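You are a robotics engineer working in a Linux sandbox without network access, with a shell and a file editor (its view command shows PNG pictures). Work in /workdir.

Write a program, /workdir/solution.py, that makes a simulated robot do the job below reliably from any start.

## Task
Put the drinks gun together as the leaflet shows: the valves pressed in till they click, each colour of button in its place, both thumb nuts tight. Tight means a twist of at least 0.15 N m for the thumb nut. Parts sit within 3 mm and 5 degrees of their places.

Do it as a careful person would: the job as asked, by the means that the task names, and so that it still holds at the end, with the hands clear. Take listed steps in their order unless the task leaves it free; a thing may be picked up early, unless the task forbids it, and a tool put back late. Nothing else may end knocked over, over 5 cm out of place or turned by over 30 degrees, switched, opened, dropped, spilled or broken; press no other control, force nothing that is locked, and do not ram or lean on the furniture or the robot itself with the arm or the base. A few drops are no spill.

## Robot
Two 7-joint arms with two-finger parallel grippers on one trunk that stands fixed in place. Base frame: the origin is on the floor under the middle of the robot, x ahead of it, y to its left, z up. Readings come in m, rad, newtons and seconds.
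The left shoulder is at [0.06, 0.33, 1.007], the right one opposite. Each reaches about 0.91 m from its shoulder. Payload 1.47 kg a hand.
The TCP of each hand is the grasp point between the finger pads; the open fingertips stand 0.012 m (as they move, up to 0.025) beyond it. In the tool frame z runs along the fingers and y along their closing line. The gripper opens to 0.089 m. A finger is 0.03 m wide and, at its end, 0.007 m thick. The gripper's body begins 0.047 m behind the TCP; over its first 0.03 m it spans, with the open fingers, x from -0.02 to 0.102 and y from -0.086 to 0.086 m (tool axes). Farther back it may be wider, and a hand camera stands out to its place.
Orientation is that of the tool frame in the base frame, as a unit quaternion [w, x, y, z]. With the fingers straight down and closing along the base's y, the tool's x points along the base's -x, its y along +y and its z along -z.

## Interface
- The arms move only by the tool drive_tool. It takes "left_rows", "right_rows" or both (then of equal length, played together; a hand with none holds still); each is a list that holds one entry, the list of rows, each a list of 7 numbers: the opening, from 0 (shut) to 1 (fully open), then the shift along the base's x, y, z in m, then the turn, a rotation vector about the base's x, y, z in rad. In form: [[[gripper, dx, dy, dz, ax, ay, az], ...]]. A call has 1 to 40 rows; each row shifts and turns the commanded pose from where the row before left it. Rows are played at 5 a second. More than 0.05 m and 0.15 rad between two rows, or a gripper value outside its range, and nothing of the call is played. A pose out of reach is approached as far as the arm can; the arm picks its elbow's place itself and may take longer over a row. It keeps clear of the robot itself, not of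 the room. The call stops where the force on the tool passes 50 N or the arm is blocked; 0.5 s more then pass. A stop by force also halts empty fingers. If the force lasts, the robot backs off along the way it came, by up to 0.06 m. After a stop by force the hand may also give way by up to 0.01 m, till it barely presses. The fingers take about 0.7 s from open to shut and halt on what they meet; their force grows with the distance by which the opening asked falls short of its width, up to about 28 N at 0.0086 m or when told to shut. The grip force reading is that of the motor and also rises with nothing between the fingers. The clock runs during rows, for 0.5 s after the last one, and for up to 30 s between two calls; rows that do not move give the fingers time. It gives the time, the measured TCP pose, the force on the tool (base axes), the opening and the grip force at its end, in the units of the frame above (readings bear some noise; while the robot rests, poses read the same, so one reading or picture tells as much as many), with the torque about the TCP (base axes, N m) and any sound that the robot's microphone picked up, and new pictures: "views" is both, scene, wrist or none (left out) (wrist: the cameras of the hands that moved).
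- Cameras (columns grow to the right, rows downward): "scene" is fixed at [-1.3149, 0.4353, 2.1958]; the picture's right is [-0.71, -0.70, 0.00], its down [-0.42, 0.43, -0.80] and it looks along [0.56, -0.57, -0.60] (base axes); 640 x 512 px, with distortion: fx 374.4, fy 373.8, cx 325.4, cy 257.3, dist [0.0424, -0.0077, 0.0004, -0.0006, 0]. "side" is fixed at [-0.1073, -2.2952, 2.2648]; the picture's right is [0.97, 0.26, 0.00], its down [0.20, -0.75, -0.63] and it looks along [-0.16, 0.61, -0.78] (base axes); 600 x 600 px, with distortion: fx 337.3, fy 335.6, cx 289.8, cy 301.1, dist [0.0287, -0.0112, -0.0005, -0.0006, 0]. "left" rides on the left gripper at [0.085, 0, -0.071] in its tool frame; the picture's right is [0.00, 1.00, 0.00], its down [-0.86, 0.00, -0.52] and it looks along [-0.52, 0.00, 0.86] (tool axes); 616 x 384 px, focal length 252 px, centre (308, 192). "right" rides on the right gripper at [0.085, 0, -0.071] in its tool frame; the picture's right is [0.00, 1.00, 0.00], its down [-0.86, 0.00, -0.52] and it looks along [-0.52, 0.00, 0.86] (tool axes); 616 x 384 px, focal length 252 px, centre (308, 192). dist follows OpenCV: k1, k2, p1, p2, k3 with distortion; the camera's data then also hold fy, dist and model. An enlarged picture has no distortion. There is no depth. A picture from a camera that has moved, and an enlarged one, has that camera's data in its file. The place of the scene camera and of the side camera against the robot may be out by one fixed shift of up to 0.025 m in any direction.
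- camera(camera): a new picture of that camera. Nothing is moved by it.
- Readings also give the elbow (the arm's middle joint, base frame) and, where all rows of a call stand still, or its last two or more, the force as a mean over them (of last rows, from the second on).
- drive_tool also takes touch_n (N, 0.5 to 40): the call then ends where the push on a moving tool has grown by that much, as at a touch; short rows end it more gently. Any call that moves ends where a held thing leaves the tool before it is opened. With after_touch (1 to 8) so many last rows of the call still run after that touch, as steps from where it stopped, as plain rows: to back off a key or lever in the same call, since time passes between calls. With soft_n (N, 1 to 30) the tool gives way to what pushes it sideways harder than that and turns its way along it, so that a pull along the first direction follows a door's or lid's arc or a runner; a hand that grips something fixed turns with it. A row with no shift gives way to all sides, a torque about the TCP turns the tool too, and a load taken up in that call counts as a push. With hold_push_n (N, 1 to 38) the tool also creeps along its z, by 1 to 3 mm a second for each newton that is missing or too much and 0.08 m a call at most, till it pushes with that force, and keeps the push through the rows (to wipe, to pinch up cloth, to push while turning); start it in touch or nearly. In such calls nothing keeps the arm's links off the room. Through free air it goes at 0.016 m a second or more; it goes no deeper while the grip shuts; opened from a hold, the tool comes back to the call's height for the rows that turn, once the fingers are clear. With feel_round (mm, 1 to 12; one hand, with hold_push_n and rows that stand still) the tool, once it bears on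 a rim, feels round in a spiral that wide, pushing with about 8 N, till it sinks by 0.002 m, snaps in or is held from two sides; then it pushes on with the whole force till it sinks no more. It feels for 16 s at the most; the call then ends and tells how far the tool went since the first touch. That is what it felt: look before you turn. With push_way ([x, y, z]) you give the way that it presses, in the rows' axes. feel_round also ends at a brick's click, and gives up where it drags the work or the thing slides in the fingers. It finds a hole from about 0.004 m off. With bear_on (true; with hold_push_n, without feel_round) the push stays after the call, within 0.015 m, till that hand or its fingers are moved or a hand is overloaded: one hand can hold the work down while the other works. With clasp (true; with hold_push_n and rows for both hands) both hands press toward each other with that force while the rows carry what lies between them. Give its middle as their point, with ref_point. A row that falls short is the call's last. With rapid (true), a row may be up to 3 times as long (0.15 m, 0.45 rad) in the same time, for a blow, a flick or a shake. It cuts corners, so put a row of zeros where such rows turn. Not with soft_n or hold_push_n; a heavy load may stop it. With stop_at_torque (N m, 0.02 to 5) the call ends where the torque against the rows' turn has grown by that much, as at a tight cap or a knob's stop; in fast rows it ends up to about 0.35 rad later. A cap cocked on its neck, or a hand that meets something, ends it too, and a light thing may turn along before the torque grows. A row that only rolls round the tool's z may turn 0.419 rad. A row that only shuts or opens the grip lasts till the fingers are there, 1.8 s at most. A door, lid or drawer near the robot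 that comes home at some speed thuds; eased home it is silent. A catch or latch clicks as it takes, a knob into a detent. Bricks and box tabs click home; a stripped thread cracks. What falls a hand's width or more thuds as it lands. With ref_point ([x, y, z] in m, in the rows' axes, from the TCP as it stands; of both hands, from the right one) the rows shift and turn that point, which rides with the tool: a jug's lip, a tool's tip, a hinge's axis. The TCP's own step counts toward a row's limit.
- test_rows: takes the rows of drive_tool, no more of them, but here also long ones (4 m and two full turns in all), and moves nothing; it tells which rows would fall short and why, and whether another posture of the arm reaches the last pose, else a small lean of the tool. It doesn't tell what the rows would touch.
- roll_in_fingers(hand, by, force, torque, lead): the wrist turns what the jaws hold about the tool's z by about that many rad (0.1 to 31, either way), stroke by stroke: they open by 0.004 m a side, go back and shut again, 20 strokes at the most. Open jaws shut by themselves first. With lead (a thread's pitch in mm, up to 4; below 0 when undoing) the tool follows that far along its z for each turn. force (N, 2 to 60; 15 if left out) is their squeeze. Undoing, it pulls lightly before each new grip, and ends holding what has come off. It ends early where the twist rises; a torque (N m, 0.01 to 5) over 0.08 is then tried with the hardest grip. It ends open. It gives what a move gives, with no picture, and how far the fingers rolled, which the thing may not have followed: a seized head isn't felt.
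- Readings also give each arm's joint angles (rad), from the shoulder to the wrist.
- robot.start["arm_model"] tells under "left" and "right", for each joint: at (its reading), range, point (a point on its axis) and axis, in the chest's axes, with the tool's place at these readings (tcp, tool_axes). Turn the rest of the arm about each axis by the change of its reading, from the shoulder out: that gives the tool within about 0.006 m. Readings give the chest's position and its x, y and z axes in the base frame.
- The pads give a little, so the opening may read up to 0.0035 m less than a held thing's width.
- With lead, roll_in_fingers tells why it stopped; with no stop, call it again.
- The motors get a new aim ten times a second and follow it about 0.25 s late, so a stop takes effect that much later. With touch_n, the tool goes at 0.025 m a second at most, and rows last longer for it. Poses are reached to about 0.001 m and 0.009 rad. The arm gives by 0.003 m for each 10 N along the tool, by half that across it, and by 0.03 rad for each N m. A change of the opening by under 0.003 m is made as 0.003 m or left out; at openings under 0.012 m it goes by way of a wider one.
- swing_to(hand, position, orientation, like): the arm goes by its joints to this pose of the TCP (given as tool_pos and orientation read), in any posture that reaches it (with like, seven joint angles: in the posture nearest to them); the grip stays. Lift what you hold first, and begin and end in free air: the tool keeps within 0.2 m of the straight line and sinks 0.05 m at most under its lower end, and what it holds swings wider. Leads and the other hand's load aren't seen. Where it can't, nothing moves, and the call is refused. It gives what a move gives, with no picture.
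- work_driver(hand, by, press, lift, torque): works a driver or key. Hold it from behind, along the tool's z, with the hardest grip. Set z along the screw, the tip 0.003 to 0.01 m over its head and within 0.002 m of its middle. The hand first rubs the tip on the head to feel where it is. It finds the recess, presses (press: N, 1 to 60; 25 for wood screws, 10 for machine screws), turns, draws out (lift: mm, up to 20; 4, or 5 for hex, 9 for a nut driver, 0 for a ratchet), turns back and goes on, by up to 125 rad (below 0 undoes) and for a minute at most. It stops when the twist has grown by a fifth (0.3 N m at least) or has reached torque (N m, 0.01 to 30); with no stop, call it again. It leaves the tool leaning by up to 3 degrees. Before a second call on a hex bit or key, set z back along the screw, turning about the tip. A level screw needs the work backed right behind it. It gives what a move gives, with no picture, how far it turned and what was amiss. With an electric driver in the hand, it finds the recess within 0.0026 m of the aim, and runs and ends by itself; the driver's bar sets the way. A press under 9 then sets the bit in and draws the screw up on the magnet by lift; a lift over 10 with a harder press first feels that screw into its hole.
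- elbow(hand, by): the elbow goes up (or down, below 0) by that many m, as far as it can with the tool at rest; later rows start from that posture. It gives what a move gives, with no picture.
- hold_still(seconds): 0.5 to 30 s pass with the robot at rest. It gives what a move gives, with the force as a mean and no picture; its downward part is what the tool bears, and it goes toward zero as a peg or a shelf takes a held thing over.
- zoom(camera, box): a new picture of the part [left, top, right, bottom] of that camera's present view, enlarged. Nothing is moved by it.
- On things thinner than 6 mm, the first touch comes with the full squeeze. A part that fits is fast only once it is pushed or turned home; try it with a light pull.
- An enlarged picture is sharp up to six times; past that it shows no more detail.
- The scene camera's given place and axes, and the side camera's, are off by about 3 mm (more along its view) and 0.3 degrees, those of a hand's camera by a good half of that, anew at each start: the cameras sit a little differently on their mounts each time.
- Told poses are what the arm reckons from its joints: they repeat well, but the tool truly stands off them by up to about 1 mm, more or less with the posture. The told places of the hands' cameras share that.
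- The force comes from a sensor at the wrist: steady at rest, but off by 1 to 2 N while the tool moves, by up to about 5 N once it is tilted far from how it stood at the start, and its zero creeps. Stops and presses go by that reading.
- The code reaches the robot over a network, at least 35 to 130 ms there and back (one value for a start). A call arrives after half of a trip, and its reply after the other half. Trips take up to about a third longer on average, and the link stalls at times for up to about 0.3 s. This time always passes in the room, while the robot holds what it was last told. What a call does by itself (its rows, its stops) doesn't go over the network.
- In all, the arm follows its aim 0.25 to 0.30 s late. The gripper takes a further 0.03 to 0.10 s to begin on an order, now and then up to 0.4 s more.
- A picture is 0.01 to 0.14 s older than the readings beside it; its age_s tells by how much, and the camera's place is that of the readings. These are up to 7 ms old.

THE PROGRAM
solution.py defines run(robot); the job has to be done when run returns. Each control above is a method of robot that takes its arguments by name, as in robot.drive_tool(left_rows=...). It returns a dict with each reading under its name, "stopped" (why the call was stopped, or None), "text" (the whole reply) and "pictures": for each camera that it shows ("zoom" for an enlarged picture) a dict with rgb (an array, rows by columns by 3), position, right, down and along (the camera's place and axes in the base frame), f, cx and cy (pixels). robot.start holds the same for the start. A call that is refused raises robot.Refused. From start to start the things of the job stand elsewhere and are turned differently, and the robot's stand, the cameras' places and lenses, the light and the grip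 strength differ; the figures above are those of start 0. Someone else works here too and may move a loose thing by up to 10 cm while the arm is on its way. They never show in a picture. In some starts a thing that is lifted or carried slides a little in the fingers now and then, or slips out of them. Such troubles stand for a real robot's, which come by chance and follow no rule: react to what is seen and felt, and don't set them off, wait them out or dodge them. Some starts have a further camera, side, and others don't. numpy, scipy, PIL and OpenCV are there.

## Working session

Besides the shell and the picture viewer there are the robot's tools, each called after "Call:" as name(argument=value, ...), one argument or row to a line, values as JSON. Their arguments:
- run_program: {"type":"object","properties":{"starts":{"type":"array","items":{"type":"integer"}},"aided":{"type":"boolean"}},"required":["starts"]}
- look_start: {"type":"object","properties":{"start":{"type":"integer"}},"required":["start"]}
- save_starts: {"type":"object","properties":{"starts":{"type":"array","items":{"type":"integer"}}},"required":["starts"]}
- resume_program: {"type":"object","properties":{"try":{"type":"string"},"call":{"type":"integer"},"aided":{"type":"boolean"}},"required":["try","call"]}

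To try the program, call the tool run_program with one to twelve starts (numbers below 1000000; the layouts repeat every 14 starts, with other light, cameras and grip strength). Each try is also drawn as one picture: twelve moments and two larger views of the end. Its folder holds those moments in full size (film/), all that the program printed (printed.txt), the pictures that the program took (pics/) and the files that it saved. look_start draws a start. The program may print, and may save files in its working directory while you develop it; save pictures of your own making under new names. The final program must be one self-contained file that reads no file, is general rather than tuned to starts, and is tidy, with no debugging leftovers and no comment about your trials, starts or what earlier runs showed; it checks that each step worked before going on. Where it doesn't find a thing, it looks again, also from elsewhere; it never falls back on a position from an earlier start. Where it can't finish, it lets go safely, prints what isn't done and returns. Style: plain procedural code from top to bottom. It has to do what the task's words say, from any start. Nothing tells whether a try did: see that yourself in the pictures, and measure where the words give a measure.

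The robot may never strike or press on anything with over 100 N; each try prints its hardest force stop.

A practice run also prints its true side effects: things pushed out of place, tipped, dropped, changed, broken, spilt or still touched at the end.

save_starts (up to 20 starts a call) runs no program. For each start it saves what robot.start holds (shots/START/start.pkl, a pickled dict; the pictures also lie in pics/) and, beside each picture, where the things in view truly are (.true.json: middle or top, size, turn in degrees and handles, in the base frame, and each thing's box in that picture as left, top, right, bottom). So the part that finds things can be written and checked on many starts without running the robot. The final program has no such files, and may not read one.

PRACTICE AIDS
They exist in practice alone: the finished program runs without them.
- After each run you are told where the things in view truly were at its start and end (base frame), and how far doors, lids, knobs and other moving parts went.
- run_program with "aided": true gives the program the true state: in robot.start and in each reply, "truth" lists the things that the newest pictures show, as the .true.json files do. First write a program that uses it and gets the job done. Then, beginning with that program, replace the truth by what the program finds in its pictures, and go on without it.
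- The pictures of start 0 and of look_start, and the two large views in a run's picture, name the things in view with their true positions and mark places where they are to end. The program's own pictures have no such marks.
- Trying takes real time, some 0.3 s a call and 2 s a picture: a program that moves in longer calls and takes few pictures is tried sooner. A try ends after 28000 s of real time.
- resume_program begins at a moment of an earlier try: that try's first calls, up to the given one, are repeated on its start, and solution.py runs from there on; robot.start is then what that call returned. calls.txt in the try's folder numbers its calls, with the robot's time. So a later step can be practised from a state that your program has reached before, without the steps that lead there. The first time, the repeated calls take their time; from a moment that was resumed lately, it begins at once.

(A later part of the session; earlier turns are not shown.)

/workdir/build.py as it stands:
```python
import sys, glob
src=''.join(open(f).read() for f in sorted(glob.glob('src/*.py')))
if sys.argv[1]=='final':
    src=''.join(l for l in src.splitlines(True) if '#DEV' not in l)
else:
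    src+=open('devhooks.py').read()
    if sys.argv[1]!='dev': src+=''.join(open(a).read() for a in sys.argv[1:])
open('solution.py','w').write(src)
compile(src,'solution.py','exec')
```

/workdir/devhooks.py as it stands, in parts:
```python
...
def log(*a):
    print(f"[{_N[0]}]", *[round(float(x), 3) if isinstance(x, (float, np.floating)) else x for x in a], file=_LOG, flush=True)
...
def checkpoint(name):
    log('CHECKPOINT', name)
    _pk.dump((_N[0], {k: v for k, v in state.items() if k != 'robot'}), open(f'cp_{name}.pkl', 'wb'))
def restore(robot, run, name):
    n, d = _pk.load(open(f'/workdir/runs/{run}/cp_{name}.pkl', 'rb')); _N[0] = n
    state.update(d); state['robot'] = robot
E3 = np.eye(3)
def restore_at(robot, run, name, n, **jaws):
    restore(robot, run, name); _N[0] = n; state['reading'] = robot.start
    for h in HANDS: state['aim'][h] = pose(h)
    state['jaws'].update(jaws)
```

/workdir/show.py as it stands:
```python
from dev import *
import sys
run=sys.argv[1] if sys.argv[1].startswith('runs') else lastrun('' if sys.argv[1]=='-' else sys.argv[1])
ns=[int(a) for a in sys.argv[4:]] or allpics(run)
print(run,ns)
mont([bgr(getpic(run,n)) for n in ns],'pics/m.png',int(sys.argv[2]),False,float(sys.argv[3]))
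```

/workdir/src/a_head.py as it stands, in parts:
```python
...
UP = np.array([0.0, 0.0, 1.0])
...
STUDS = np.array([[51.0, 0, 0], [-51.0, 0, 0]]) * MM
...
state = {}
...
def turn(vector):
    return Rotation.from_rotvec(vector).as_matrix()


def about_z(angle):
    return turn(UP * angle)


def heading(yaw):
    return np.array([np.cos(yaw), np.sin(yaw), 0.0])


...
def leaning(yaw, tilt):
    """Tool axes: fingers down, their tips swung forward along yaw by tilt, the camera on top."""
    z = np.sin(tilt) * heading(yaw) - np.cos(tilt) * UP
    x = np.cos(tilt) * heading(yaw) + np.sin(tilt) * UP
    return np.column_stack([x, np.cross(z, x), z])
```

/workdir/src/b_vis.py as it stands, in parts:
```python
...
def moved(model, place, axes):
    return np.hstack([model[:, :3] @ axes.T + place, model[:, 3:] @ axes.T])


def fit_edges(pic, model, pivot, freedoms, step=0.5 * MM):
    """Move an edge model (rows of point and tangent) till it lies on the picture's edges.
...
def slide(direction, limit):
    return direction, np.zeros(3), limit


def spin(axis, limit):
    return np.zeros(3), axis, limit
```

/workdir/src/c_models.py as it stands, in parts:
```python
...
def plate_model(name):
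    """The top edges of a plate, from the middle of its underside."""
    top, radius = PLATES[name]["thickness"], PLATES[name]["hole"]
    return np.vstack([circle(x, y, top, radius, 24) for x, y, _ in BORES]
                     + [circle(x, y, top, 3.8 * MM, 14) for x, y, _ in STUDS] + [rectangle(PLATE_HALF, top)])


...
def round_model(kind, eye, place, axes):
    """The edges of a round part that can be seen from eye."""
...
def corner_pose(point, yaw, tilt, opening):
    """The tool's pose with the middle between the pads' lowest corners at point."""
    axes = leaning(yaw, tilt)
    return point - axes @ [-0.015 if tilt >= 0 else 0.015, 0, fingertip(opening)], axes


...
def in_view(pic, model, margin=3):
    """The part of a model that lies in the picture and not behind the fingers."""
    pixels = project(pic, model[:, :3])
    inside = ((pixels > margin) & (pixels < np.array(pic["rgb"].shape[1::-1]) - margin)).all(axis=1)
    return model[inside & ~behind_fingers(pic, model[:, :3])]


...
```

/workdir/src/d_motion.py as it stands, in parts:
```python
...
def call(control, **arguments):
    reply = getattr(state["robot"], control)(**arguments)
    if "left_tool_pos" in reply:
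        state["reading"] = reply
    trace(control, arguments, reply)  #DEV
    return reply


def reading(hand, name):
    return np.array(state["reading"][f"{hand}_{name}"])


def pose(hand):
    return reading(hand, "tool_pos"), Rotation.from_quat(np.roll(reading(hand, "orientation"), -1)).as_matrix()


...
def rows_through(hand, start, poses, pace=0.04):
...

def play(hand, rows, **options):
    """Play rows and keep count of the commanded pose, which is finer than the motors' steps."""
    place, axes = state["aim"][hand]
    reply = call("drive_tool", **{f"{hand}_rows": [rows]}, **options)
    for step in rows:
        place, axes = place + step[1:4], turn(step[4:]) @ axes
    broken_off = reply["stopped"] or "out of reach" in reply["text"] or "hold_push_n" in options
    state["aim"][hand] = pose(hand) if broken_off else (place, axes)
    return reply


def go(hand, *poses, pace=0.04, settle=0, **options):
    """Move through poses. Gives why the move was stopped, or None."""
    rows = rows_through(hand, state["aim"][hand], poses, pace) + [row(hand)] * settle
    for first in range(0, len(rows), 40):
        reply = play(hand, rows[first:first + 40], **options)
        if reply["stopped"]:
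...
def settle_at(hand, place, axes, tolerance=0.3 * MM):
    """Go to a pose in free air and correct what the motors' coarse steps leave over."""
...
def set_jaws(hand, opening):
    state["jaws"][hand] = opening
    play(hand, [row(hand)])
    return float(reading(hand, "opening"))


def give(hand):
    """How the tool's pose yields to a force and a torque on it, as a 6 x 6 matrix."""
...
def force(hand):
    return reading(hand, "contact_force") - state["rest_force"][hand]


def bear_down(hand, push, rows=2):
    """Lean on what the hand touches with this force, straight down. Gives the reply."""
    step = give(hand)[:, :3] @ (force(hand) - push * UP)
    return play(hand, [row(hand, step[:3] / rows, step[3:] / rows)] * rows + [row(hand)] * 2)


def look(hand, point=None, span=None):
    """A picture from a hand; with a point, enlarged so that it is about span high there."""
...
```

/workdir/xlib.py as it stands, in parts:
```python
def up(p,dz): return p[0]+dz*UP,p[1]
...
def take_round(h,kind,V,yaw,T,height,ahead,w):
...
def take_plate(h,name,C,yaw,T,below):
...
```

View /workdir/pics/m.png

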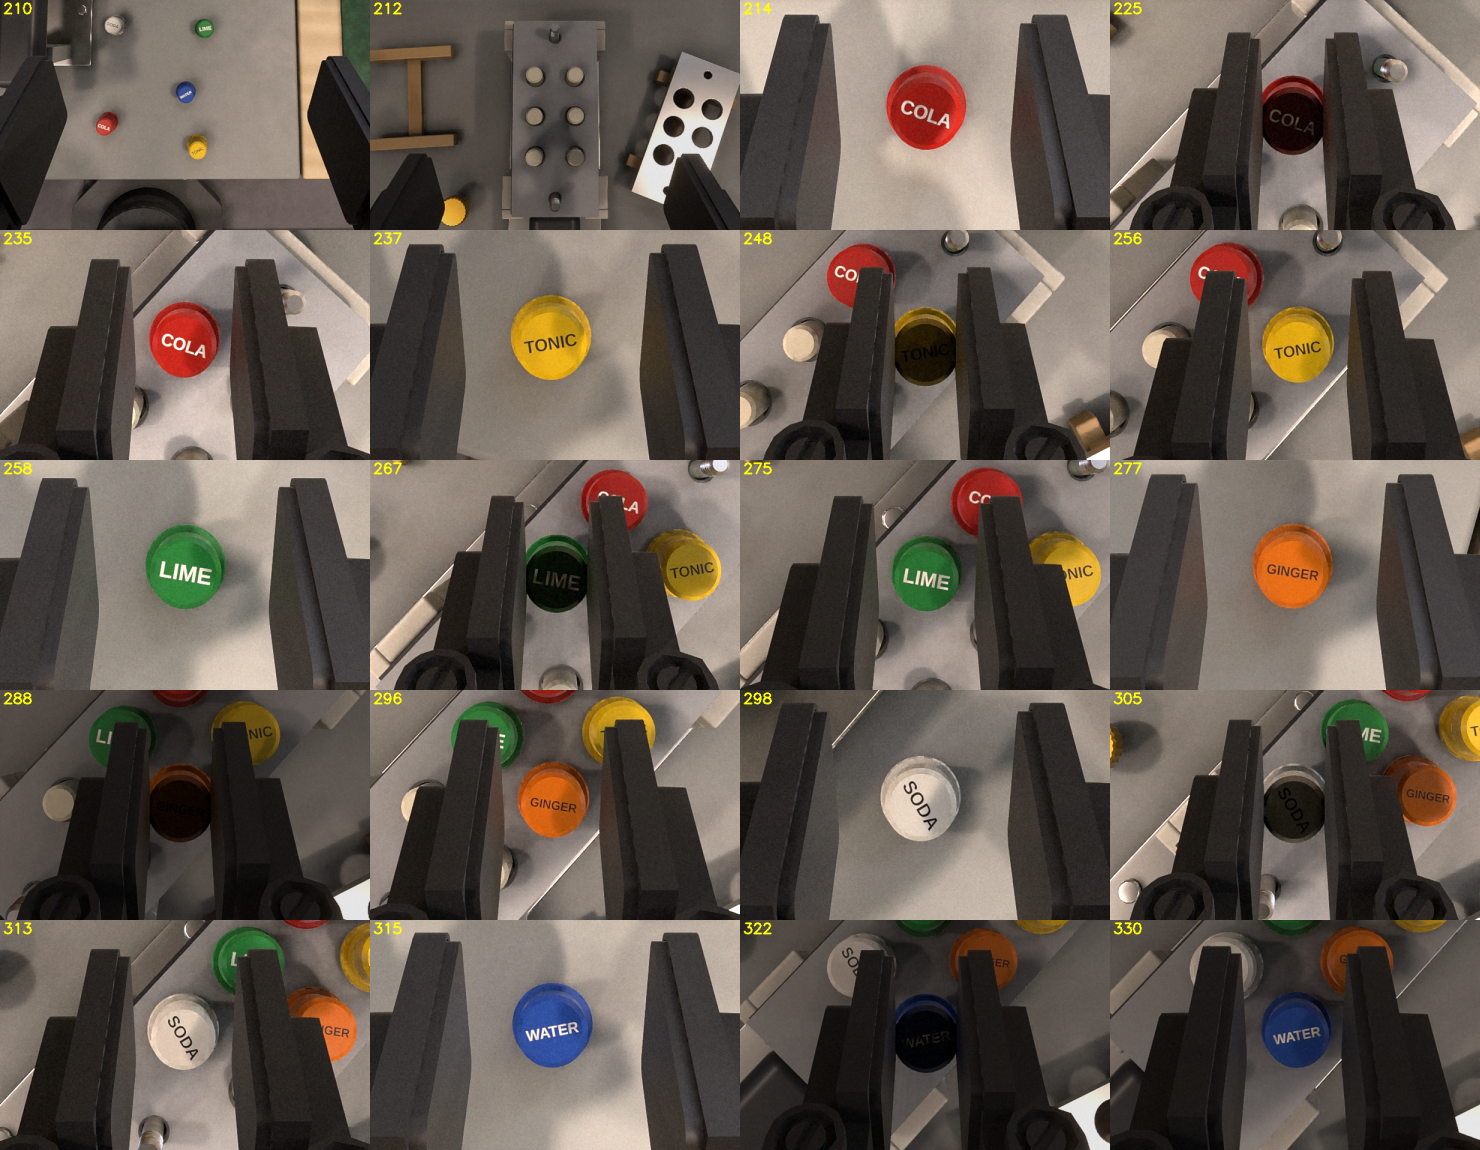

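```bash
cd /workdir; cat > x7.py <<'E'
def run(robot):
    restore(robot,'015_start0','buttons'); G=state['G']; h='right'
    held=take_plate(h,'face',np.array([0.744,-0.095,0.742]),np.radians(-22),0.63,0.002)
    S=G+0.005*UP; A=held[1].T; P=(S-A@held[0],A)
    if go(h,up(pose(h),0.10),up(P,0.04),up(P,0.028),settle=1): look(h); return False
    p=look(h,S+0.03*UP,0.15); t,a=pose(h); C=t+a@held[0]; ax=a@held[1]
    sh,R,sc=fit_edges(p,in_view(p,moved(plate_model('face'),C,ax)),C,[slide(ax[:,0],0.002),slide(UP,0.003),spin(ax[:,1],0.06)]); log('inhand',sh*1000,Rotation.from_matrix(R).as_rotvec()*1000,sc)
    held=(C+sh-t)@a,a.T@R@ax; A=held[1].T; P=(S-A@held[0],A)
    settle_at(h,*up(P,0.024))
    state['rest_force'][h]=reading(h,'contact_force')
    go(h,up(P,-0.002),pace=0.001,touch_n=2); log('depth',(pose(h)[0]-P[0])*1000)
    look(h,S,0.15)
    for F in (3,5): bear_down(h,F); log('depth',(pose(h)[0]-P[0])*1000)
    bear_down(h,0)
    set_jaws(h,0.062)
    go(h,up(pose(h),0.05),pace=0.01); look(h,S,0.15)
    checkpoint('face')
    held=take_round(h,'nut',np.array([0.716,-0.183,0.73]),0.4,0.72,0.012,0.001,0.023)
    A=leaning(0.8,0.72); B=G+STUDS[0]+0.025*UP; P=(B-A@held,A)
    if go(h,(pose(h)[0]*[1,1,0]+[0,0,0.88],pose(h)[1]),up(P,0.02),up(P,0.008)): look(h); return
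    settle_at(h,*up(P,0.004)); look(h,B+0.01*UP,0.06)
    state['rest_force'][h]=reading(h,'contact_force')
    go(h,up(P,-0.010),pace=0.001,touch_n=3); log('depth',(pose(h)[0]-P[0])*1000)
    for F in (3,5): bear_down(h,F); log('depth',(pose(h)[0]-P[0])*1000)
    state['held']=held
    checkpoint('nut')
E
python3 build.py xlib.py x7.py
```

```text
(no output)
```

Call:
resume_program(
  try="runs/015_start0",
  call=330,
)

```text
start 0: the program ran to its end; ended at 530 s after 34 calls; force stops 0; side effects: gun nut is still touched; picture: runs/016_start0/film.png
truly, at the start (base frame, m): red button middle [0.535, -0.042, 0.738], turned -108.0 degrees; yellow button middle [0.514, -0.13, 0.738], turned -64.0 degrees; green button middle [0.626, -0.137, 0.738], turned -82.0 degrees; orange button middle [0.672, -0.19, 0.738], turned -81.0 degrees; white button middle [0.63, -0.049, 0.738], turned -108.0 degrees; blue button middle [0.564, -0.119, 0.738], turned -62.0 degrees; retainer plate middle [0.774, 0.139, 0.744], turned -87.0 degrees; face plate middle [0.744, -0.095, 0.747], turned -112.0 degrees; valve cartridge middle [0.568, 0.19, 0.749], turned -107.0 degrees; valve cartridge middle [0.556, 0.15, 0.749], turned -107.0 degrees; valve cartridge middle [0.544, 0.11, 0.749], turned -107.0 degrees; valve cartridge middle [0.609, 0.178, 0.749], turned -107.0 degrees; valve cartridge middle [0.597, 0.138, 0.749], turned -107.0 degrees; valve cartridge middle [0.584, 0.098, 0.749], turned -107.0 degrees; thumb nut middle [0.68, 0.097, 0.741], turned -66.0 degrees; thumb nut middle [0.716, -0.183, 0.741], turned -116.0 degrees
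truly, at the end (base frame, m): yellow button middle [0.779, 0.002, 0.819], turned -37.0 degrees; green button middle [0.754, 0.027, 0.819], turned -58.0 degrees; orange button middle [0.754, 0.002, 0.819], turned -57.0 degrees; white button middle [0.63, -0.049, 0.738], turned -108.0 degrees; retainer plate middle [0.754, 0.015, 0.806], turned -90.0 degrees; face plate middle [0.754, 0.015, 0.814], turned -90.0 degrees; valve cartridge middle [0.779, 0.027, 0.803], turned -105.0 degrees; valve cartridge middle [0.779, 0.002, 0.803], turned -106.0 degrees; valve cartridge middle [0.754, 0.027, 0.803], turned 30.0 degrees; valve cartridge middle [0.754, 0.002, 0.803], turned -107.0 degrees; valve cartridge middle [0.73, 0.027, 0.803], turned -105.0 degrees; valve cartridge middle [0.73, 0.002, 0.803], turned -106.0 degrees; thumb nut middle [0.68, 0.097, 0.741], turned -66.0 degrees; thumb nut middle [0.806, 0.015, 0.836], turned -92.0 degrees; drinks gun middle [0.682, 0.015, 0.785], turned -90.0 degrees; plate rest middle [0.744, -0.095, 0.736], turned -112.0 degrees
```

```bash
cd /workdir; ./L | grep -v miss | cut -c1-200; python3 show.py - 3 0.8
```

```text
[331] drive r 15 t 482.7 [739.5 -92.1 845. ] F [0.28, -0.27, -0.09] M [0.0, 0.07, -0.02] w 70.0 0.0 
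[332] face [742.8 -94.83 742. ] -21.721 0.783
[333] drive r 2 t 484.3 [738.5 -92.1 794.7] F [0.2, 0.0, 0.3] M [0.0, 0.06, -0.02] w 70.0 0.1 
[334] drive r 9 {'touch_n': 5} t 486.8 [739.6 -92.3 772. ] F [-0.6, -0.7, 3.1] M [0.24, 0.0, 0.04] w 70.0 0.2 
[335] drive r 1 t 488.4 [739.1 -92.5 771.6] F [-0.07, -0.2, 3.38] M [0.05, -0.01, -0.08] w 54.0 27.4 
[336] drive r 4 t 489.8 [738.3 -92.1 784. ] F [0.1, 0.0, -1.3] M [-0.03, -0.01, -0.02] w 54.0 27.5 
[337] drive r 9 t 492.2 [749.2 16. 868.6] F [0.0, 0.0, -1.0] M [-0.03, -0.01, -0.03] w 54.0 27.4 
[338] inhand [ 0.3 0. -0.25] [-0.03 18.31 -0.02] 0.583
[339] drive r 2 t 493.5 [748.7 15.9 864.8] F [-0.4, -0.2, -0.8] M [0.0, -0.02, -0.02] w 54.0 28.0 
[340] drive r 2 t 494.5 [748.5 15.8 863.5] F [0.0, 0.0, -0.4] M [-0.04, 0.04, -0.03] w 54.0 27.9 
[341] drive r 25 {'touch_n': 2} t 500.2 [748.9 15.8 839.4] F [0.3, -0.4, 1.2] M [-0.08, 0.12, -0.03] w 54.0 27.9 
[341] depth [0.5 0.21 1.14]
[343] drive r 4 t 501.7 [748.1 15.5 838.6] F [0.64, -0.03, 3.25] M [-0.08, 0.1, -0.02] w 54.0 27.7 
[343] depth [-0.3 -0.09 0.34]
[344] drive r 4 t 503.2 [748.4 15.6 838.6] F [-1.29, -0.55, 4.61] M [-0.13, 0.11, -0.05] w 54.0 28.0 
[344] depth [-0. 0.01 0.34]
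[345] drive r 4 t 504.6 [748.2 15.3 840.1] F [0.23, -0.29, -0.47] M [-0.02, 0.02, -0.02] w 54.0 27.7 
[346] drive r 1 t 505.7 [748.7 15.2 840.8] F [-0.06, -0.22, -0.06] M [-0.02, -0.02, -0.03] w 62.5 0.0 
[347] drive r 6 t 507.5 [748.1 15.6 892.6] F [0.3, -0.3, -0.2] M [0.0, 0.01, -0.01] w 62.5 0.0 
[348] CHECKPOINT face
[349] drive r 11 t 510.5 [ 709.8 -185.1 812.2] F [0.03, -0.23, -0.02] M [-0.03, -0.01, -0.06] w 37.2 0.0 
[350] nut [ 715.48 -183.07 730. ] 0.584
[351] drive r 1 t 511.5 [ 710.6 -185.6 788.9] F [0.1, 0.4, 0.6] M [-0.08, 0.05, -0.07] w 37.2 0.0 
[352] drive r 6 {'touch_n': 5} t 513.4 [ 709.3 -185.2 772.5] F [0.1, -0.3, -0.1] M [0.0, -0.02, -0.01] w 37.2 0.1 
[353] drive r 1 t 514.4 [ 709.3 -185.3 772.6] F [0.03, -0.14, -0.04] M [0.0, -0.03, -0.03] w 22.5 27.8 
[354] drive r 4 t 515.8 [ 709.5 -185.5 787.6] F [0.0, -0.1, -0.2] M [-0.02, 0.0, -0.04] w 22.5 28.4 
[355] drive r 10 t 518.5 [798.7 10.6 880.3] F [-0.3, 0.2, -0.3] M [-0.04, -0.05, -0.08] w 22.5 28.2 
[356] drive r 2 t 519.5 [798.9 10.5 876.7] F [0.1, -0.3, -0.2] M [0.0, 0.01, -0.02] w 22.5 28.1 
[357] drive r 2 t 520.6 [798.9 10.1 875.5] F [0.4, -0.2, -0.5] M [0.02, 0.01, -0.01] w 22.5 27.8 
[358] drive r 2 t 521.6 [800.3 10.1 874.9] F [0.2, -0.1, -0.3] M [0.0, 0.0, -0.02] w 22.5 27.7 
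[359] drive r 2 t 522.7 [799.7 10.9 874.9] F [0.2, -0.2, -0.4] M [0.01, 0.01, -0.02] w 22.5 27.6 
[360] drive r 2 t 523.7 [800.4 10.4 876. ] F [0.1, -0.1, -0.6] M [0.01, -0.03, -0.03] w 22.5 28.4 
[362] drive r 13 {'touch_n': 3} t 526.8 [800.5 9.5 867.4] F [0.8, -0.6, 0.3] M [0.11, -0.01, -0.1] w 22.5 27.5 stopped in row 12 (right hand): touch
[362] depth [ 0.84 -0.89 -3.7 ]
[363] drive r 4 t 528.3 [800.3 9.3 867.4] F [1.83, 0.62, 2.33] M [0.13, 0.01, -0.11] w 22.5 28.0 
[363] depth [ 0.64 -1.09 -3.7 ]
[364] drive r 4 t 529.7 [800.3 9.3 867.3] F [-1.25, -1.17, 4.72] M [0.12, 0.04, -0.1] w 22.5 27.4 
[364] depth [ 0.64 -1.09 -3.8 ]
[364] CHECKPOINT nut
/workdir/runs/016_start0 [332, 338, 342, 348, 350, 361]
```

```bash
cd /workdir; ls runs | tail -3; ls -la pics/m.png
```

```text
014_start0
015_start0
016_start0
-rw-r--r-- 1 agent agent 1351454 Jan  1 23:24 pics/m.png
```

View /workdir/pics/m.png

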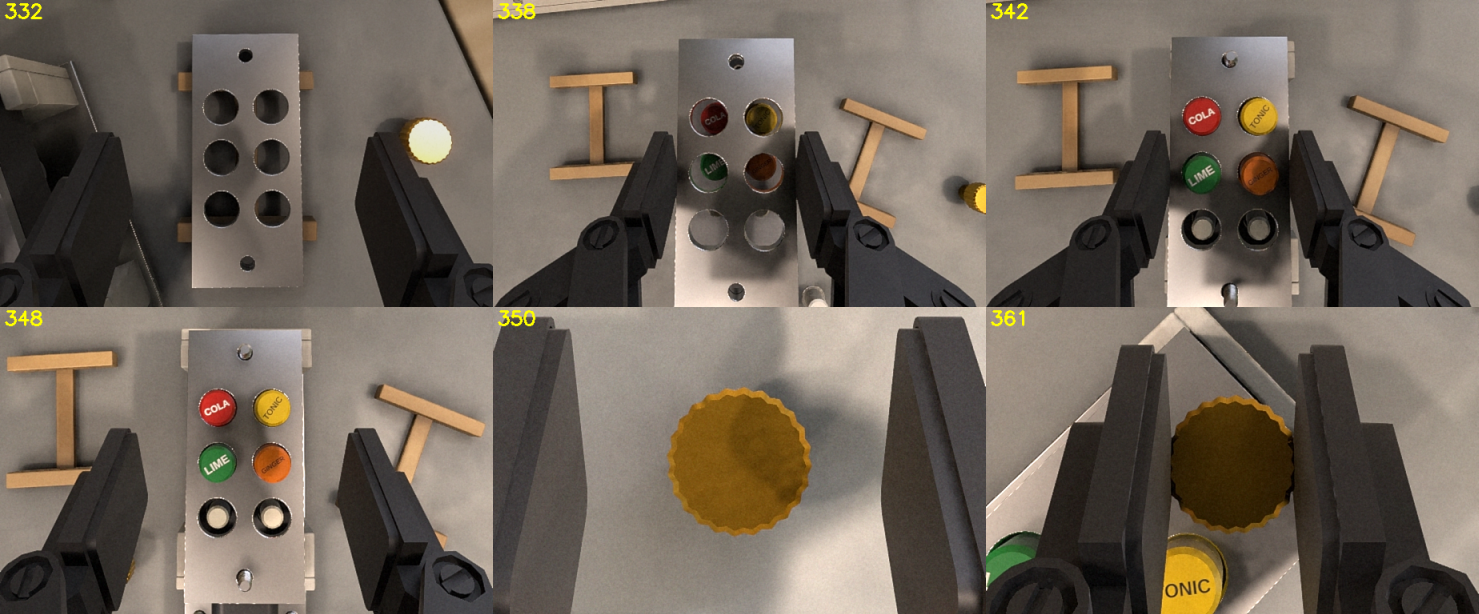

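```bash
cd /workdir; ls runs/016_start0 runs/016_start0/film; wc -l runs/01[3-6]_start0/calls.txt; sed -n '286,300p;326,334p' runs/016_start0/calls.txt | tr '\n' ';'; echo; sed -n '286,300p;326,334p' runs/015_start0/calls.txt | tr '\n' ';'; echo; ./L runs/015_start0 | grep -E '^\[(29[5-9]|30[0-4]|32[89])\]' | cut -c1-170; ./L | grep -E '^\[33[1-5]\]' | grep miss; cat runs/016_start0/printed.txt | head
```

```text
runs/016_start0:
calls.txt
cp_face.pkl
cp_nut.pkl
film
film.png
log.txt
p0332.pkl
p0338.pkl
p0342.pkl
p0348.pkl
p0350.pkl
p0361.pkl
pics
printed.txt
solution.py

runs/016_start0/film:
00_303s.png
01_320s.png
02_337s.png
03_355s.png
04_375s.png
05_395s.png
06_416s.png
07_438s.png
08_463s.png
09_488s.png
10_514s.png
11_530s.png
  191 runs/013_start0/calls.txt
  206 runs/014_start0/calls.txt
  330 runs/015_start0/calls.txt
  364 runs/016_start0/calls.txt
 1091 total
286 418.3 s drive_tool;287 419.3 s drive_tool;288 419.4 s zoom;289 422.2 s drive_tool;290 423.7 s drive_tool;291 425.1 s drive_tool;292 426.6 s drive_tool;293 428.0 s drive_tool;294 429.1 s drive_tool;295 430.3 s drive_tool;296 430.4 s zoom;297 432.9 s drive_tool;298 433.0 s zoom;299 433.9 s drive_tool;300 435.8 s drive_tool;326 475.2 s drive_tool;327 476.6 s drive_tool;328 477.7 s drive_tool;329 478.9 s drive_tool;330 479.0 s zoom;331 482.7 s drive_tool;332 482.8 s zoom;333 484.3 s drive_tool;334 486.8 s drive_tool;
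286 418.5 s drive_tool;287 419.6 s drive_tool;288 419.7 s zoom;289 423.8 s drive_tool;290 425.3 s drive_tool;291 426.7 s drive_tool;292 428.1 s drive_tool;293 429.6 s drive_tool;294 430.6 s drive_tool;295 431.9 s drive_tool;296 432.0 s zoom;297 434.4 s drive_tool;298 434.5 s zoom;299 435.7 s drive_tool;300 437.5 s drive_tool;326 476.7 s drive_tool;327 478.2 s drive_tool;328 479.2 s drive_tool;329 480.5 s drive_tool;330 480.6 s zoom;
[295] drive r 3 t 431.9 [749.8 -0.8 878.3] F [0.0, -0.5, -0.1] M [0.06, -0.04, -0.01] w 19.5 0.0 
[295] miss [0. 0.1 0.5] [ 1.29 -1.52 -2. ]
[297] drive r 9 t 434.4 [626.5 -51.4 806.8] F [-0.01, -0.16, -0.1] M [0.0, -0.03, -0.05] w 29.5 0.0 
[297] miss [-0.08 0.48 -0.14] [-6.1 0.12 4.1 ]
[298] button [628.98 -48.99 730. ] 0.495
[299] drive r 1 t 435.7 [625.5 -52.1 781.7] F [0.0, -0.1, 0.2] M [-0.01, -0.01, -0.04] w 29.5 0.0 
[299] miss [-0.06 -0.23 -0.24] [-6.97 2.5 3.67]
[300] drive r 6 {'touch_n': 5} t 437.5 [625.2 -51.6 766.3] F [-0.1, -0.2, 0.0] M [0.02, -0.05, -0.03] w 29.5 0.1 
[300] miss [-0.36 0.27 -0.64] [-5.71 0.95 1.67]
[301] drive r 1 t 438.5 [625.6 -51.6 767.9] F [-0.24, -0.4, 1.23] M [0.05, -0.01, -0.02] w 15.5 27.8 
[302] drive r 4 t 440.0 [625.3 -51. 782. ] F [-0.5, 0.1, -0.3] M [-0.01, -0.1, -0.08] w 15.5 27.6 
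[302] miss [-0.26 0.87 0.06] [-6.97 2.5 3.67]
[303] drive r 8 t 442.2 [725.5 24.6 865.3] F [-0.3, -0.1, 0.4] M [-0.02, -0.03, -0.05] w 15.5 27.6 
[303] miss [0.23 0.29 0.42] [-4.63 -3. -0.66]
[304] drive r 2 t 443.2 [725.3 24.6 860.6] F [0.3, -0.5, -0.1] M [0.05, 0.01, 0.01] w 15.5 27.7 
[304] miss [ 0.03 0.29 -0.28] [-5.56 -0.63 -1.12]
[328] drive r 1 t 479.2 [726.2 -0.8 848. ] F [-0.08, 0.05, 0.26] M [-0.04, -0.01, -0.05] w 19.5 0.0 
[329] drive r 3 t 480.5 [725.8 -0.3 878.2] F [-0.2, 0.1, 0.1] M [-0.01, -0.04, -0.06] w 19.5 0.1 
[329] miss [-0.4 0.5 0.2] [0. 0. 0.]
[331] miss [-0.05 1.1 3.44] [ 1.42 4.26 -1.02]
[333] miss [0.16 0.96 3.14] [2.96 2.03 1.02]
[334] miss [1.26 0.76 5.44] [ 9.78 0.73 -0.89]
```

View /workdir/runs/016_start0/film.png

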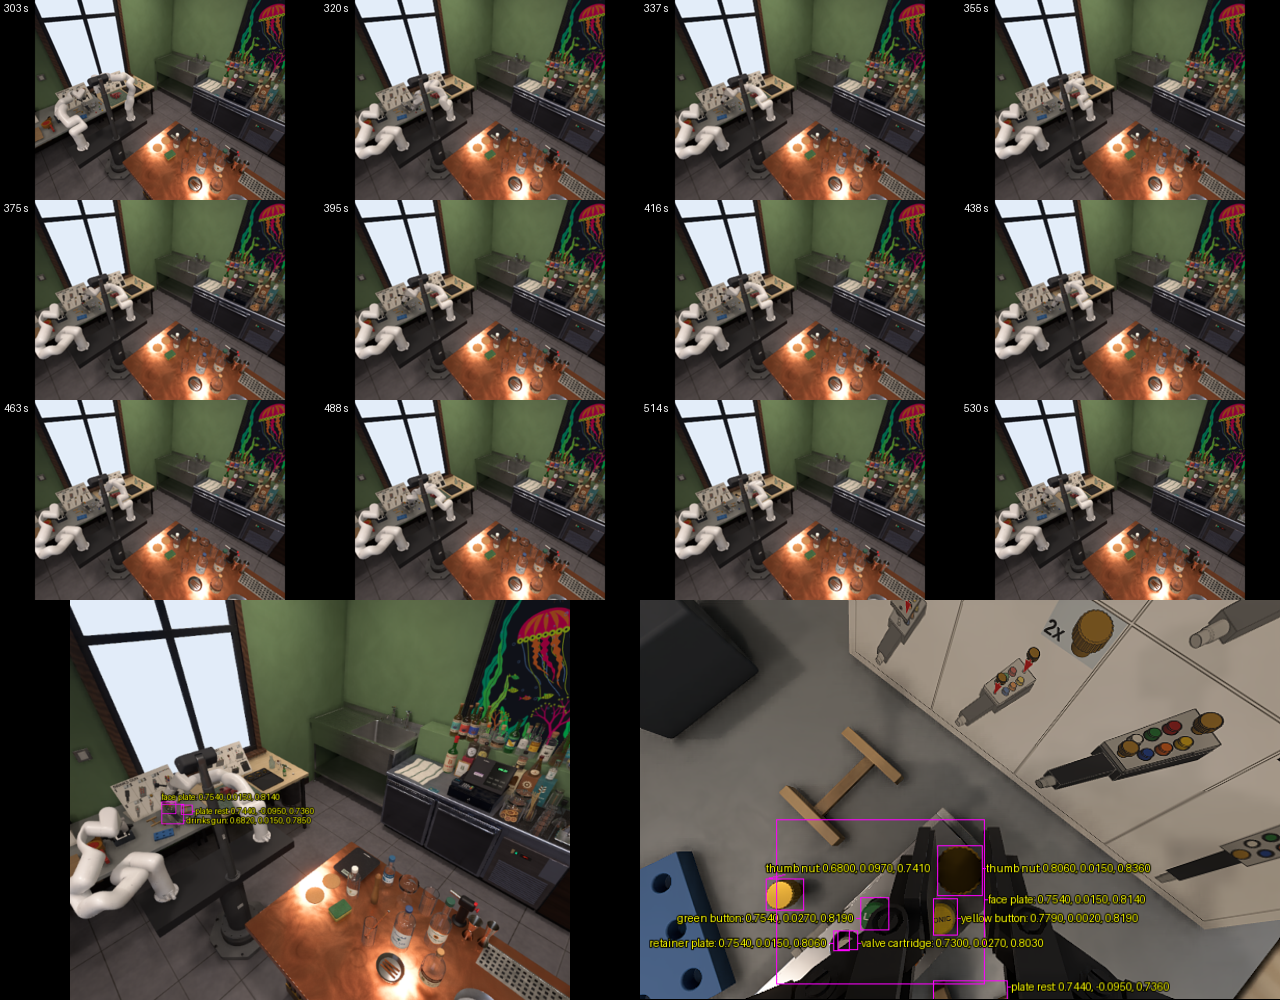

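```bash
cd /workdir; cat > x8.py <<'E'
def arc(start,pivot,angle,dz=0.0):
    n=int(np.ceil(abs(angle)/0.11)); p,a=start
    return [(pivot+about_z(angle*k/n)@(p-pivot)+UP*dz*k/n,about_z(angle*k/n)@a) for k in range(1,n+1)]
def run(robot):
    restore_at(robot,'016_start0','nut',364); h='right'; G=state['G']; held=state['held']
    state['aim'][h]=pose(h)[0]-give(h)[:3,:3]@force(h),pose(h)[1]
    p,a=pose(h); pivot=p+a@held; log('pivot',pivot*1000)
    for ang in (-1.0,-1.2,-1.4,-1.6,0.3,0.5,0.7):
        call('test_rows',right_rows=[rows_through(h,state['aim'][h],arc(state['aim'][h],pivot,ang))])
    for k in range(14):
        bear_down(h,2)
        st=go(h,*arc(state['aim'][h],pivot,-1.0),stop_at_torque=0.25,settle=1)
        log('STROKE',k,(pose(h)[0]+pose(h)[1]@held)*1000,reading(h,'moment'),force(h),st)
        if st: break
        bear_down(h,0)
        set_jaws(h,0.031)
        go(h,*arc(state['aim'][h],pivot,1.0),settle=1)
        set_jaws(h,0)
    checkpoint('turned')
E
python3 build.py xlib.py x8.py
```

```text
(no output)
```

Call:
resume_program(
  try="runs/016_start0",
  call=364,
)

```text
start 0: the program ran to its end; ended at 684 s after 91 calls; force stops 0; side effects: none; picture: runs/017_start0/film.png
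truly, at the start (base frame, m): red button middle [0.535, -0.042, 0.738], turned -108.0 degrees; yellow button middle [0.514, -0.13, 0.738], turned -64.0 degrees; green button middle [0.626, -0.137, 0.738], turned -82.0 degrees; orange button middle [0.672, -0.19, 0.738], turned -81.0 degrees; white button middle [0.63, -0.049, 0.738], turned -108.0 degrees; blue button middle [0.564, -0.119, 0.738], turned -62.0 degrees; retainer plate middle [0.774, 0.139, 0.744], turned -87.0 degrees; face plate middle [0.744, -0.095, 0.747], turned -112.0 degrees; valve cartridge middle [0.568, 0.19, 0.749], turned -107.0 degrees; valve cartridge middle [0.556, 0.15, 0.749], turned -107.0 degrees; valve cartridge middle [0.544, 0.11, 0.749], turned -107.0 degrees; valve cartridge middle [0.609, 0.178, 0.749], turned -107.0 degrees; valve cartridge middle [0.597, 0.138, 0.749], turned -107.0 degrees; valve cartridge middle [0.584, 0.098, 0.749], turned -107.0 degrees; thumb nut middle [0.68, 0.097, 0.741], turned -66.0 degrees; thumb nut middle [0.716, -0.183, 0.741], turned -116.0 degrees
truly, at the end (base frame, m): red button middle [0.78, 0.028, 0.819], turned -65.0 degrees; green button middle [0.755, 0.028, 0.819], turned -58.0 degrees; retainer plate middle [0.756, 0.016, 0.806], turned -90.0 degrees; face plate middle [0.755, 0.016, 0.814], turned -90.0 degrees; valve cartridge middle [0.731, 0.028, 0.803], turned -105.0 degrees; thumb nut middle [0.68, 0.097, 0.741], turned -66.0 degrees; thumb nut middle [0.807, 0.015, 0.835], turned 31.0 degrees; drinks gun middle [0.683, 0.015, 0.785], turned -90.0 degrees; plate rest middle [0.744, -0.095, 0.736], turned -112.0 degrees; plate rest middle [0.774, 0.139, 0.736], turned -87.0 degrees; leaflet middle [0.987, 0.045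, 0.863], turned -84.0 degrees; valve rack middle [0.576, 0.144, 0.737], turned -107.0 degrees; shipping label middle [0.698, 0.355, 0.805], turned -90.0 degrees; label feeder middle [0.731, 0.355, 0.767], turned -90.0 degrees
```

```bash
cd /workdir; ./L | grep -E 'pivot|test|STROKE|heard' | cut -c1-220;  ./L | grep -v miss | sed -n '9,20p' | cut -c1-200
```

```text
[364] pivot [804.95 13.9 824.67]
[365] test ['every row is in reach', "{'every row is in reach': ''}"]
[366] test ['every row is in reach', "{'every row is in reach': ''}"]
[367] test ['right hand would fall short: row 12, 13 (row 12: the arm is stretched; short by 0.001 m and 0.087 rad; no clear posture reaches the last pose from here; it does with the tool turned by [0.332, -0.227, 0.349]
[368] test ['right hand would fall short: row 12, 13, 14, 15 (row 12: the arm is stretched; short by 0.001 m and 0.087 rad; no clear posture reaches the last pose from here)']
[369] test ['every row is in reach', "{'every row is in reach': ''}"]
[370] test ['every row is in reach', "{'every row is in reach': ''}"]
[371] test ['right hand would fall short: row 6, 7 (row 6: the arm is stretched; short by 0.001 m and 0.087 rad; no clear posture reaches the last pose from here; it does with the tool turned by [0.349, -0.314, -0.244] r
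[373] STROKE 0 [804.9 14.12 824.48] [ 0.02 0.02 -0.02] [-0.3 0.4 0.6] None
[379] STROKE 1 [804.8 14.86 824.99] [-0.1 -0.15 0.03] [0.5 0.4 2.8] None
[385] STROKE 2 [804.55 14.12 827.28] [ 0.17 -0.1 0.04] [2. 4.5 1.7] None
[391] STROKE 3 [803.36 16.39 831.97] [-0.03 -0.07 -0.01] [-0.6 -0.2 0.8] None
[397] STROKE 4 [802.74 16.09 831.87] [-0.02 0.01 -0.01] [ 0.1 -0.5 3.3] None
[403] STROKE 5 [803.26 17.33 833.58] [ 0. -0.05 0. ] [-0.4 -0.2 0.7] None
[409] STROKE 6 [802.87 17.33 832.47] [ 0.01 -0.07 0. ] [-0.7 -0.2 0.8] None
[415] STROKE 7 [802.98 17.58 831.97] [-0.01 -0.04 -0.01] [-0.1 -0.6 2.9] None
[421] STROKE 8 [802.9 17.98 832.25] [-0.02 -0.02 -0.02] [-0.3 0. 0.8] None
[427] STROKE 9 [803.1 18.18 831.95] [-0.01 -0.03 0. ] [-0.2 -0.3 1.7] None
[433] STROKE 10 [803.73 18.65 831.93] [-0.03 -0.02 -0.02] [-0.4 -0.3 1.5] None
[439] STROKE 11 [803.03 19.57 831.95] [-0.03 -0.05 -0.02] [-1.1 -0.4 3.2] None
[445] STROKE 12 [802.27 19.71 832.53] [-0.03 -0.01 -0.02] [-0.2 0.1 0.8] None
[451] STROKE 13 [801.86 21.07 831.84] [-0.03 -0.07 -0.02] [-0.8 -0.3 1.3] None
[372] drive r 4 t 531.9 [800.4 9.5 867.4] F [0.54, -0.27, 1.06] M [0.17, -0.01, -0.09] w 22.5 27.8 
[373] drive r 11 {'stop_at_torque': 0.25} t 534.7 [798.7 15.8 867.1] F [-0.2, 0.3, 0.0] M [0.02, 0.02, -0.02] w 22.5 28.1 
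[373] STROKE 0 [804.9 14.12 824.48] [ 0.02 0.02 -0.02] [-0.3 0.4 0.6] None
[374] drive r 4 t 536.2 [798.7 15.8 867.1] F [0.43, 0.2, -1.47] M [0.04, 0.02, -0.02] w 22.5 28.5 
[375] drive r 1 t 537.2 [798.6 15.9 868.1] F [0.01, -0.16, -0.27] M [0.0, 0.01, 0.01] w 31.2 0.2 
[376] drive r 11 t 540.1 [800. 9. 867.6] F [-0.2, 0.0, -0.2] M [0.01, -0.07, -0.06] w 31.2 0.0 
[377] drive r 1 t 541.1 [800. 9.1 867.9] F [-0.21, -0.01, -0.09] M [0.01, -0.07, -0.08] w 22.5 27.7 
[378] drive r 4 t 542.5 [799.9 9.1 867.9] F [0.38, -0.58, 2.28] M [0.0, -0.03, -0.06] w 22.5 27.8 
[379] drive r 11 {'stop_at_torque': 0.25} t 545.5 [798.5 16.4 867.6] F [0.6, 0.3, 2.2] M [-0.1, -0.15, 0.03] w 22.5 28.2 
[379] STROKE 1 [804.8 14.86 824.99] [-0.1 -0.15 0.03] [0.5 0.4 2.8] None
[380] drive r 4 t 546.9 [798.6 16.6 867.6] F [-2.35, -1.79, -0.49] M [0.02, -0.1, 0.01] w 22.5 28.2 
[381] drive r 1 t 548.0 [799.3 17.4 869.2] F [-0.85, -0.64, -0.08] M [-0.03, -0.06, -0.02] w 31.2 0.1 
```

```bash
cd /workdir; ./L | grep -v -E 'miss|STROKE' | sed -n '20,52p' | cut -c1-200 | sed 's/drive r //'
```

```text
[383] 1 t 551.9 [800.4 9.8 870. ] F [0.9, -1.4, 0.23] M [0.02, -0.05, -0.05] w 22.5 27.9 
[384] 4 t 553.3 [800.3 8.6 869.8] F [0.02, 1.37, 1.88] M [0.03, -0.06, -0.04] w 22.5 27.6 
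[385] 11 {'stop_at_torque': 0.25} t 556.1 [798.3 15.6 869.9] F [2.1, 4.4, 1.1] M [0.17, -0.1, 0.04] w 22.5 28.0 
[386] 4 t 557.6 [798. 16.9 869.7] F [0.53, -1.55, -1.71] M [-0.09, -0.04, -0.04] w 22.5 27.7 
[387] 1 t 559.0 [798. 17. 869.8] F [-0.11, -0.41, 0.13] M [-0.03, 0.0, -0.04] w 31.2 0.1 
[388] 11 t 561.9 [797.1 9.4 871.4] F [0.1, -0.1, 0.0] M [0.0, -0.03, -0.03] w 31.2 0.0 
[389] 1 t 562.9 [797.3 9.4 874.7] F [-0.59, -2.01, 2.46] M [0.0, -0.04, -0.03] w 0.0 22.7 
[390] 4 t 564.0 [797.4 9.3 874.7] F [-0.91, -0.59, 2.24] M [0.06, -0.03, -0.01] w 0.0 21.8 stopped in row 4 (right hand): the held thing left the tool; the commanded pose is now the measured o
[391] 11 {'stop_at_torque': 0.25} t 566.9 [797.1 17.6 874.6] F [-0.5, -0.3, 0.2] M [-0.03, -0.07, -0.01] w 0.0 21.5 
[392] 4 t 568.3 [796.8 17.7 875.8] F [-0.05, -0.12, -0.13] M [-0.02, -0.02, -0.01] w 0.0 21.2 
[393] 1 t 569.3 [796.8 17.7 875.8] F [-0.04, -0.11, -0.14] M [-0.01, -0.04, 0.0] w 30.7 0.0 
[394] 11 t 572.2 [798. 9.1 875.4] F [-0.5, -0.5, -0.6] M [0.08, -0.14, -0.05] w 30.7 0.0 
[395] 1 t 573.2 [798.1 8.9 875.2] F [-0.26, -0.26, -0.16] M [0.02, -0.09, -0.05] w 0.0 23.0 
[396] 4 t 574.7 [796.4 8.9 874.8] F [-0.55, -0.1, 1.29] M [0.01, -0.07, -0.05] w 0.0 23.2 
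[397] 11 {'stop_at_torque': 0.25} t 577.5 [796.5 17.4 874.5] F [0.2, -0.6, 2.7] M [-0.02, 0.01, -0.01] w 0.0 22.7 
[398] 4 t 579.0 [797.5 18.2 877.5] F [-0.17, -0.41, 0.13] M [0.02, -0.04, 0.02] w 0.0 22.8 
[399] 1 t 580.2 [797.5 18.2 877.5] F [-0.24, -0.41, 0.04] M [0.02, -0.01, 0.01] w 30.7 0.1 
[400] 11 t 583.0 [797. 9.4 877.6] F [-0.3, -0.1, -0.2] M [0.02, -0.07, -0.06] w 30.7 0.2 
[401] 1 t 584.3 [797.2 9.2 877.7] F [-0.16, -0.29, -0.09] M [0.04, -0.05, -0.03] w 0.0 23.0 
[402] 4 t 585.7 [797.4 9.1 875.7] F [-0.1, -0.39, 0.05] M [0.06, -0.04, -0.02] w 0.0 23.0 
[403] 11 {'stop_at_torque': 0.25} t 588.5 [796.9 18.3 876.2] F [-0.3, -0.3, 0.1] M [0.0, -0.05, 0.0] w 0.0 23.0 
[404] 4 t 590.0 [797. 18.1 876. ] F [-0.26, -0.27, 0.21] M [0.01, -0.01, 0.01] w 0.0 22.5 
[405] 1 t 591.0 [797.1 18.3 876.5] F [-0.16, -0.27, 0.29] M [0.0, 0.01, -0.02] w 30.7 0.1 
[406] 11 t 593.9 [797.1 9.2 876.9] F [0.3, -0.4, -0.2] M [0.05, -0.02, -0.01] w 30.7 0.1 
[407] 1 t 594.9 [797. 9.3 876.8] F [0.22, -0.27, -0.22] M [0.04, -0.03, -0.01] w 0.0 22.6 
[408] 4 t 596.4 [796.3 8.5 874.9] F [-0.03, -0.18, 0.09] M [0.01, -0.04, -0.04] w 0.0 22.9 
[409] 11 {'stop_at_torque': 0.25} t 599.2 [796.6 18.4 875.1] F [-0.6, -0.3, 0.2] M [0.01, -0.07, 0.0] w 0.0 23.0 
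[410] 4 t 600.6 [796.8 18. 875. ] F [-0.3, 0.02, 0.07] M [-0.03, -0.03, -0.03] w 0.0 22.6 
[411] 1 t 601.9 [796.8 17.9 874.9] F [-0.34, -0.04, 0.14] M [-0.01, -0.07, 0.01] w 30.7 0.0 
[412] 11 t 604.7 [796.7 8.4 875.6] F [0.0, -0.5, -0.2] M [0.04, -0.04, -0.02] w 30.7 0.1 
[413] 1 t 606.0 [796.6 8.6 875.4] F [-0.04, -0.31, -0.12] M [0.04, -0.07, -0.04] w 0.0 22.6 
[414] 4 t 607.4 [796.3 9. 874.5] F [-0.43, -0.41, 1.18] M [0.03, -0.08, -0.05] w 0.0 22.7 
[415] 11 {'stop_at_torque': 0.25} t 610.2 [796.7 18.5 874.6] F [0.0, -0.7, 2.3] M [-0.01, -0.04, -0.01] w 0.0 23.1 
```

```bash
cd /workdir; python3 - <<'E'
s=open('src/d_motion.py').read()
old=s[s.index('def play('):s.index('def go(')]
new='''def play(hand, rows, **options):
    """Play rows and keep count of the commanded pose, which is finer than the motors' steps."""
    track = [state["aim"][hand]]
    reply = call("drive_tool", **{f"{hand}_rows": [rows]}, **options)
    for step in np.repeat(np.array(rows) / 10, 10, axis=0):
        track.append((track[-1][0] + step[1:4], turn(step[4:]) @ track[-1][1]))
    place, axes = pose(hand)
    if "on the row's line" in reply["text"]:
        track.append(min(track, key=lambda p: np.linalg.norm(p[0] - place) + 0.01 * np.linalg.norm(p[1] - axes)))
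    elif reply["stopped"] or "out of reach" in reply["text"]:
        track.append((place, axes))
    state["aim"][hand] = track[-1]
    return reply


'''
open('src/d_motion.py','w').write(s.replace(old,new))
E
cat > x8.py <<'E'
def arc(start,pivot,angle,dz=0.0):
    n=int(np.ceil(abs(angle)/0.11)); p,a=start
    return [(pivot+about_z(angle*k/n)@(p-pivot)+UP*dz*k/n,about_z(angle*k/n)@a) for k in range(1,n+1)]
def run(robot):
    restore_at(robot,'016_start0','nut',364); h='right'; G=state['G']; held=state['held']
    state['aim'][h]=pose(h)[0]-give(h)[:3,:3]@force(h),pose(h)[1]
    p,a=pose(h); pivot=p+a@held; log('pivot',pivot*1000)
    go(h,(p-0.002*UP,a)); go(h,*arc(state['aim'][h],pivot,-1.0),settle=1); set_jaws(h,0.032)
    p=look(h,pivot+0.02*UP,0.06)
    sh,_,sc=fit_edges(p,in_view(p,round_model('nut',p['eye'],pivot,E3)),pivot,[slide(E3[0],0.003),slide(E3[1],0.003)]); pivot=pivot+sh; log('pivot',pivot*1000,sc)
    c=pivot*[1,1,0]+UP*(G[2]+0.027)
    at=lambda yaw: corner_pose(c-0.002*heading(yaw),yaw,0.72,0.023)
    go(h,at(-0.2),pace=0.005); y=-0.2
    tight=0
    for k in range(40):
        go(h,*[at(v) for v in np.linspace(y,1.15,14)[1:]],settle=1)
        set_jaws(h,0); z0=pose(h)[0][2]; m0=reading(h,'moment')
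        st=go(h,*[at(v) for v in np.linspace(1.15,-0.3,14)[1:]],stop_at_torque=0.2+0.15*tight,settle=1)
        a=pose(h)[1]; y=np.arctan2(a[1,0],a[0,0])
        log('STROKE',k,y,(pose(h)[0][2]-z0)*1000,reading(h,'moment')-m0,force(h),st)
        set_jaws(h,0.032)
        if st: tight+=1; checkpoint('tight%d'%tight)
        if tight>=4: break
    look(h,pivot+0.02*UP,0.06)
E
python3 build.py xlib.py x8.py
```

```text
(no output)
```

Call:
resume_program(
  try="runs/016_start0",
  call=364,
)

```text
start 0: the program ran to its end; ended at 928 s after 166 calls; force stops 0; side effects: none; picture: runs/018_start0/film.png
truly, at the start (base frame, m): red button middle [0.535, -0.042, 0.738], turned -108.0 degrees; yellow button middle [0.514, -0.13, 0.738], turned -64.0 degrees; green button middle [0.626, -0.137, 0.738], turned -82.0 degrees; orange button middle [0.672, -0.19, 0.738], turned -81.0 degrees; white button middle [0.63, -0.049, 0.738], turned -108.0 degrees; blue button middle [0.564, -0.119, 0.738], turned -62.0 degrees; retainer plate middle [0.774, 0.139, 0.744], turned -87.0 degrees; face plate middle [0.744, -0.095, 0.747], turned -112.0 degrees; valve cartridge middle [0.568, 0.19, 0.749], turned -107.0 degrees; valve cartridge middle [0.556, 0.15, 0.749], turned -107.0 degrees; valve cartridge middle [0.544, 0.11, 0.749], turned -107.0 degrees; valve cartridge middle [0.609, 0.178, 0.749], turned -107.0 degrees; valve cartridge middle [0.597, 0.138, 0.749], turned -107.0 degrees; valve cartridge middle [0.584, 0.098, 0.749], turned -107.0 degrees; thumb nut middle [0.68, 0.097, 0.741], turned -66.0 degrees; thumb nut middle [0.716, -0.183, 0.741], turned -116.0 degrees
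truly, at the end (base frame, m): red button middle [0.78, 0.027, 0.819], turned -65.0 degrees; yellow button middle [0.78, 0.003, 0.819], turned -37.0 degrees; green button middle [0.755, 0.028, 0.819], turned -58.0 degrees; orange button middle [0.755, 0.003, 0.819], turned -57.0 degrees; retainer plate middle [0.755, 0.015, 0.806], turned -90.0 degrees; face plate middle [0.755, 0.015, 0.814], turned -90.0 degrees; valve cartridge middle [0.73, 0.002, 0.803], turned -107.0 degrees; thumb nut middle [0.68, 0.097, 0.741], turned -66.0 degrees; thumb nut middle [0.806, 0.014, 0.83], turned -135.0 degrees; drinks gun middle [0.682, 0.015, 0.785], turned -90.0 degrees; plate rest middle [0.744, -0.095, 0.736], turned -112.0 degrees; plate rest middle [0.774, 0.139, 0.736], turned -87.0 degrees; leaflet middle [0.987, 0.045, 0.863], turned -84.0 degrees; valve rack middle [0.576, 0.144, 0.737], turned -107.0 degrees; label feeder middle [0.731, 0.355, 0.767], turned -90.0 degrees; shipping label middle [0.698, 0.355, 0.805], turned -90.0 degrees
```

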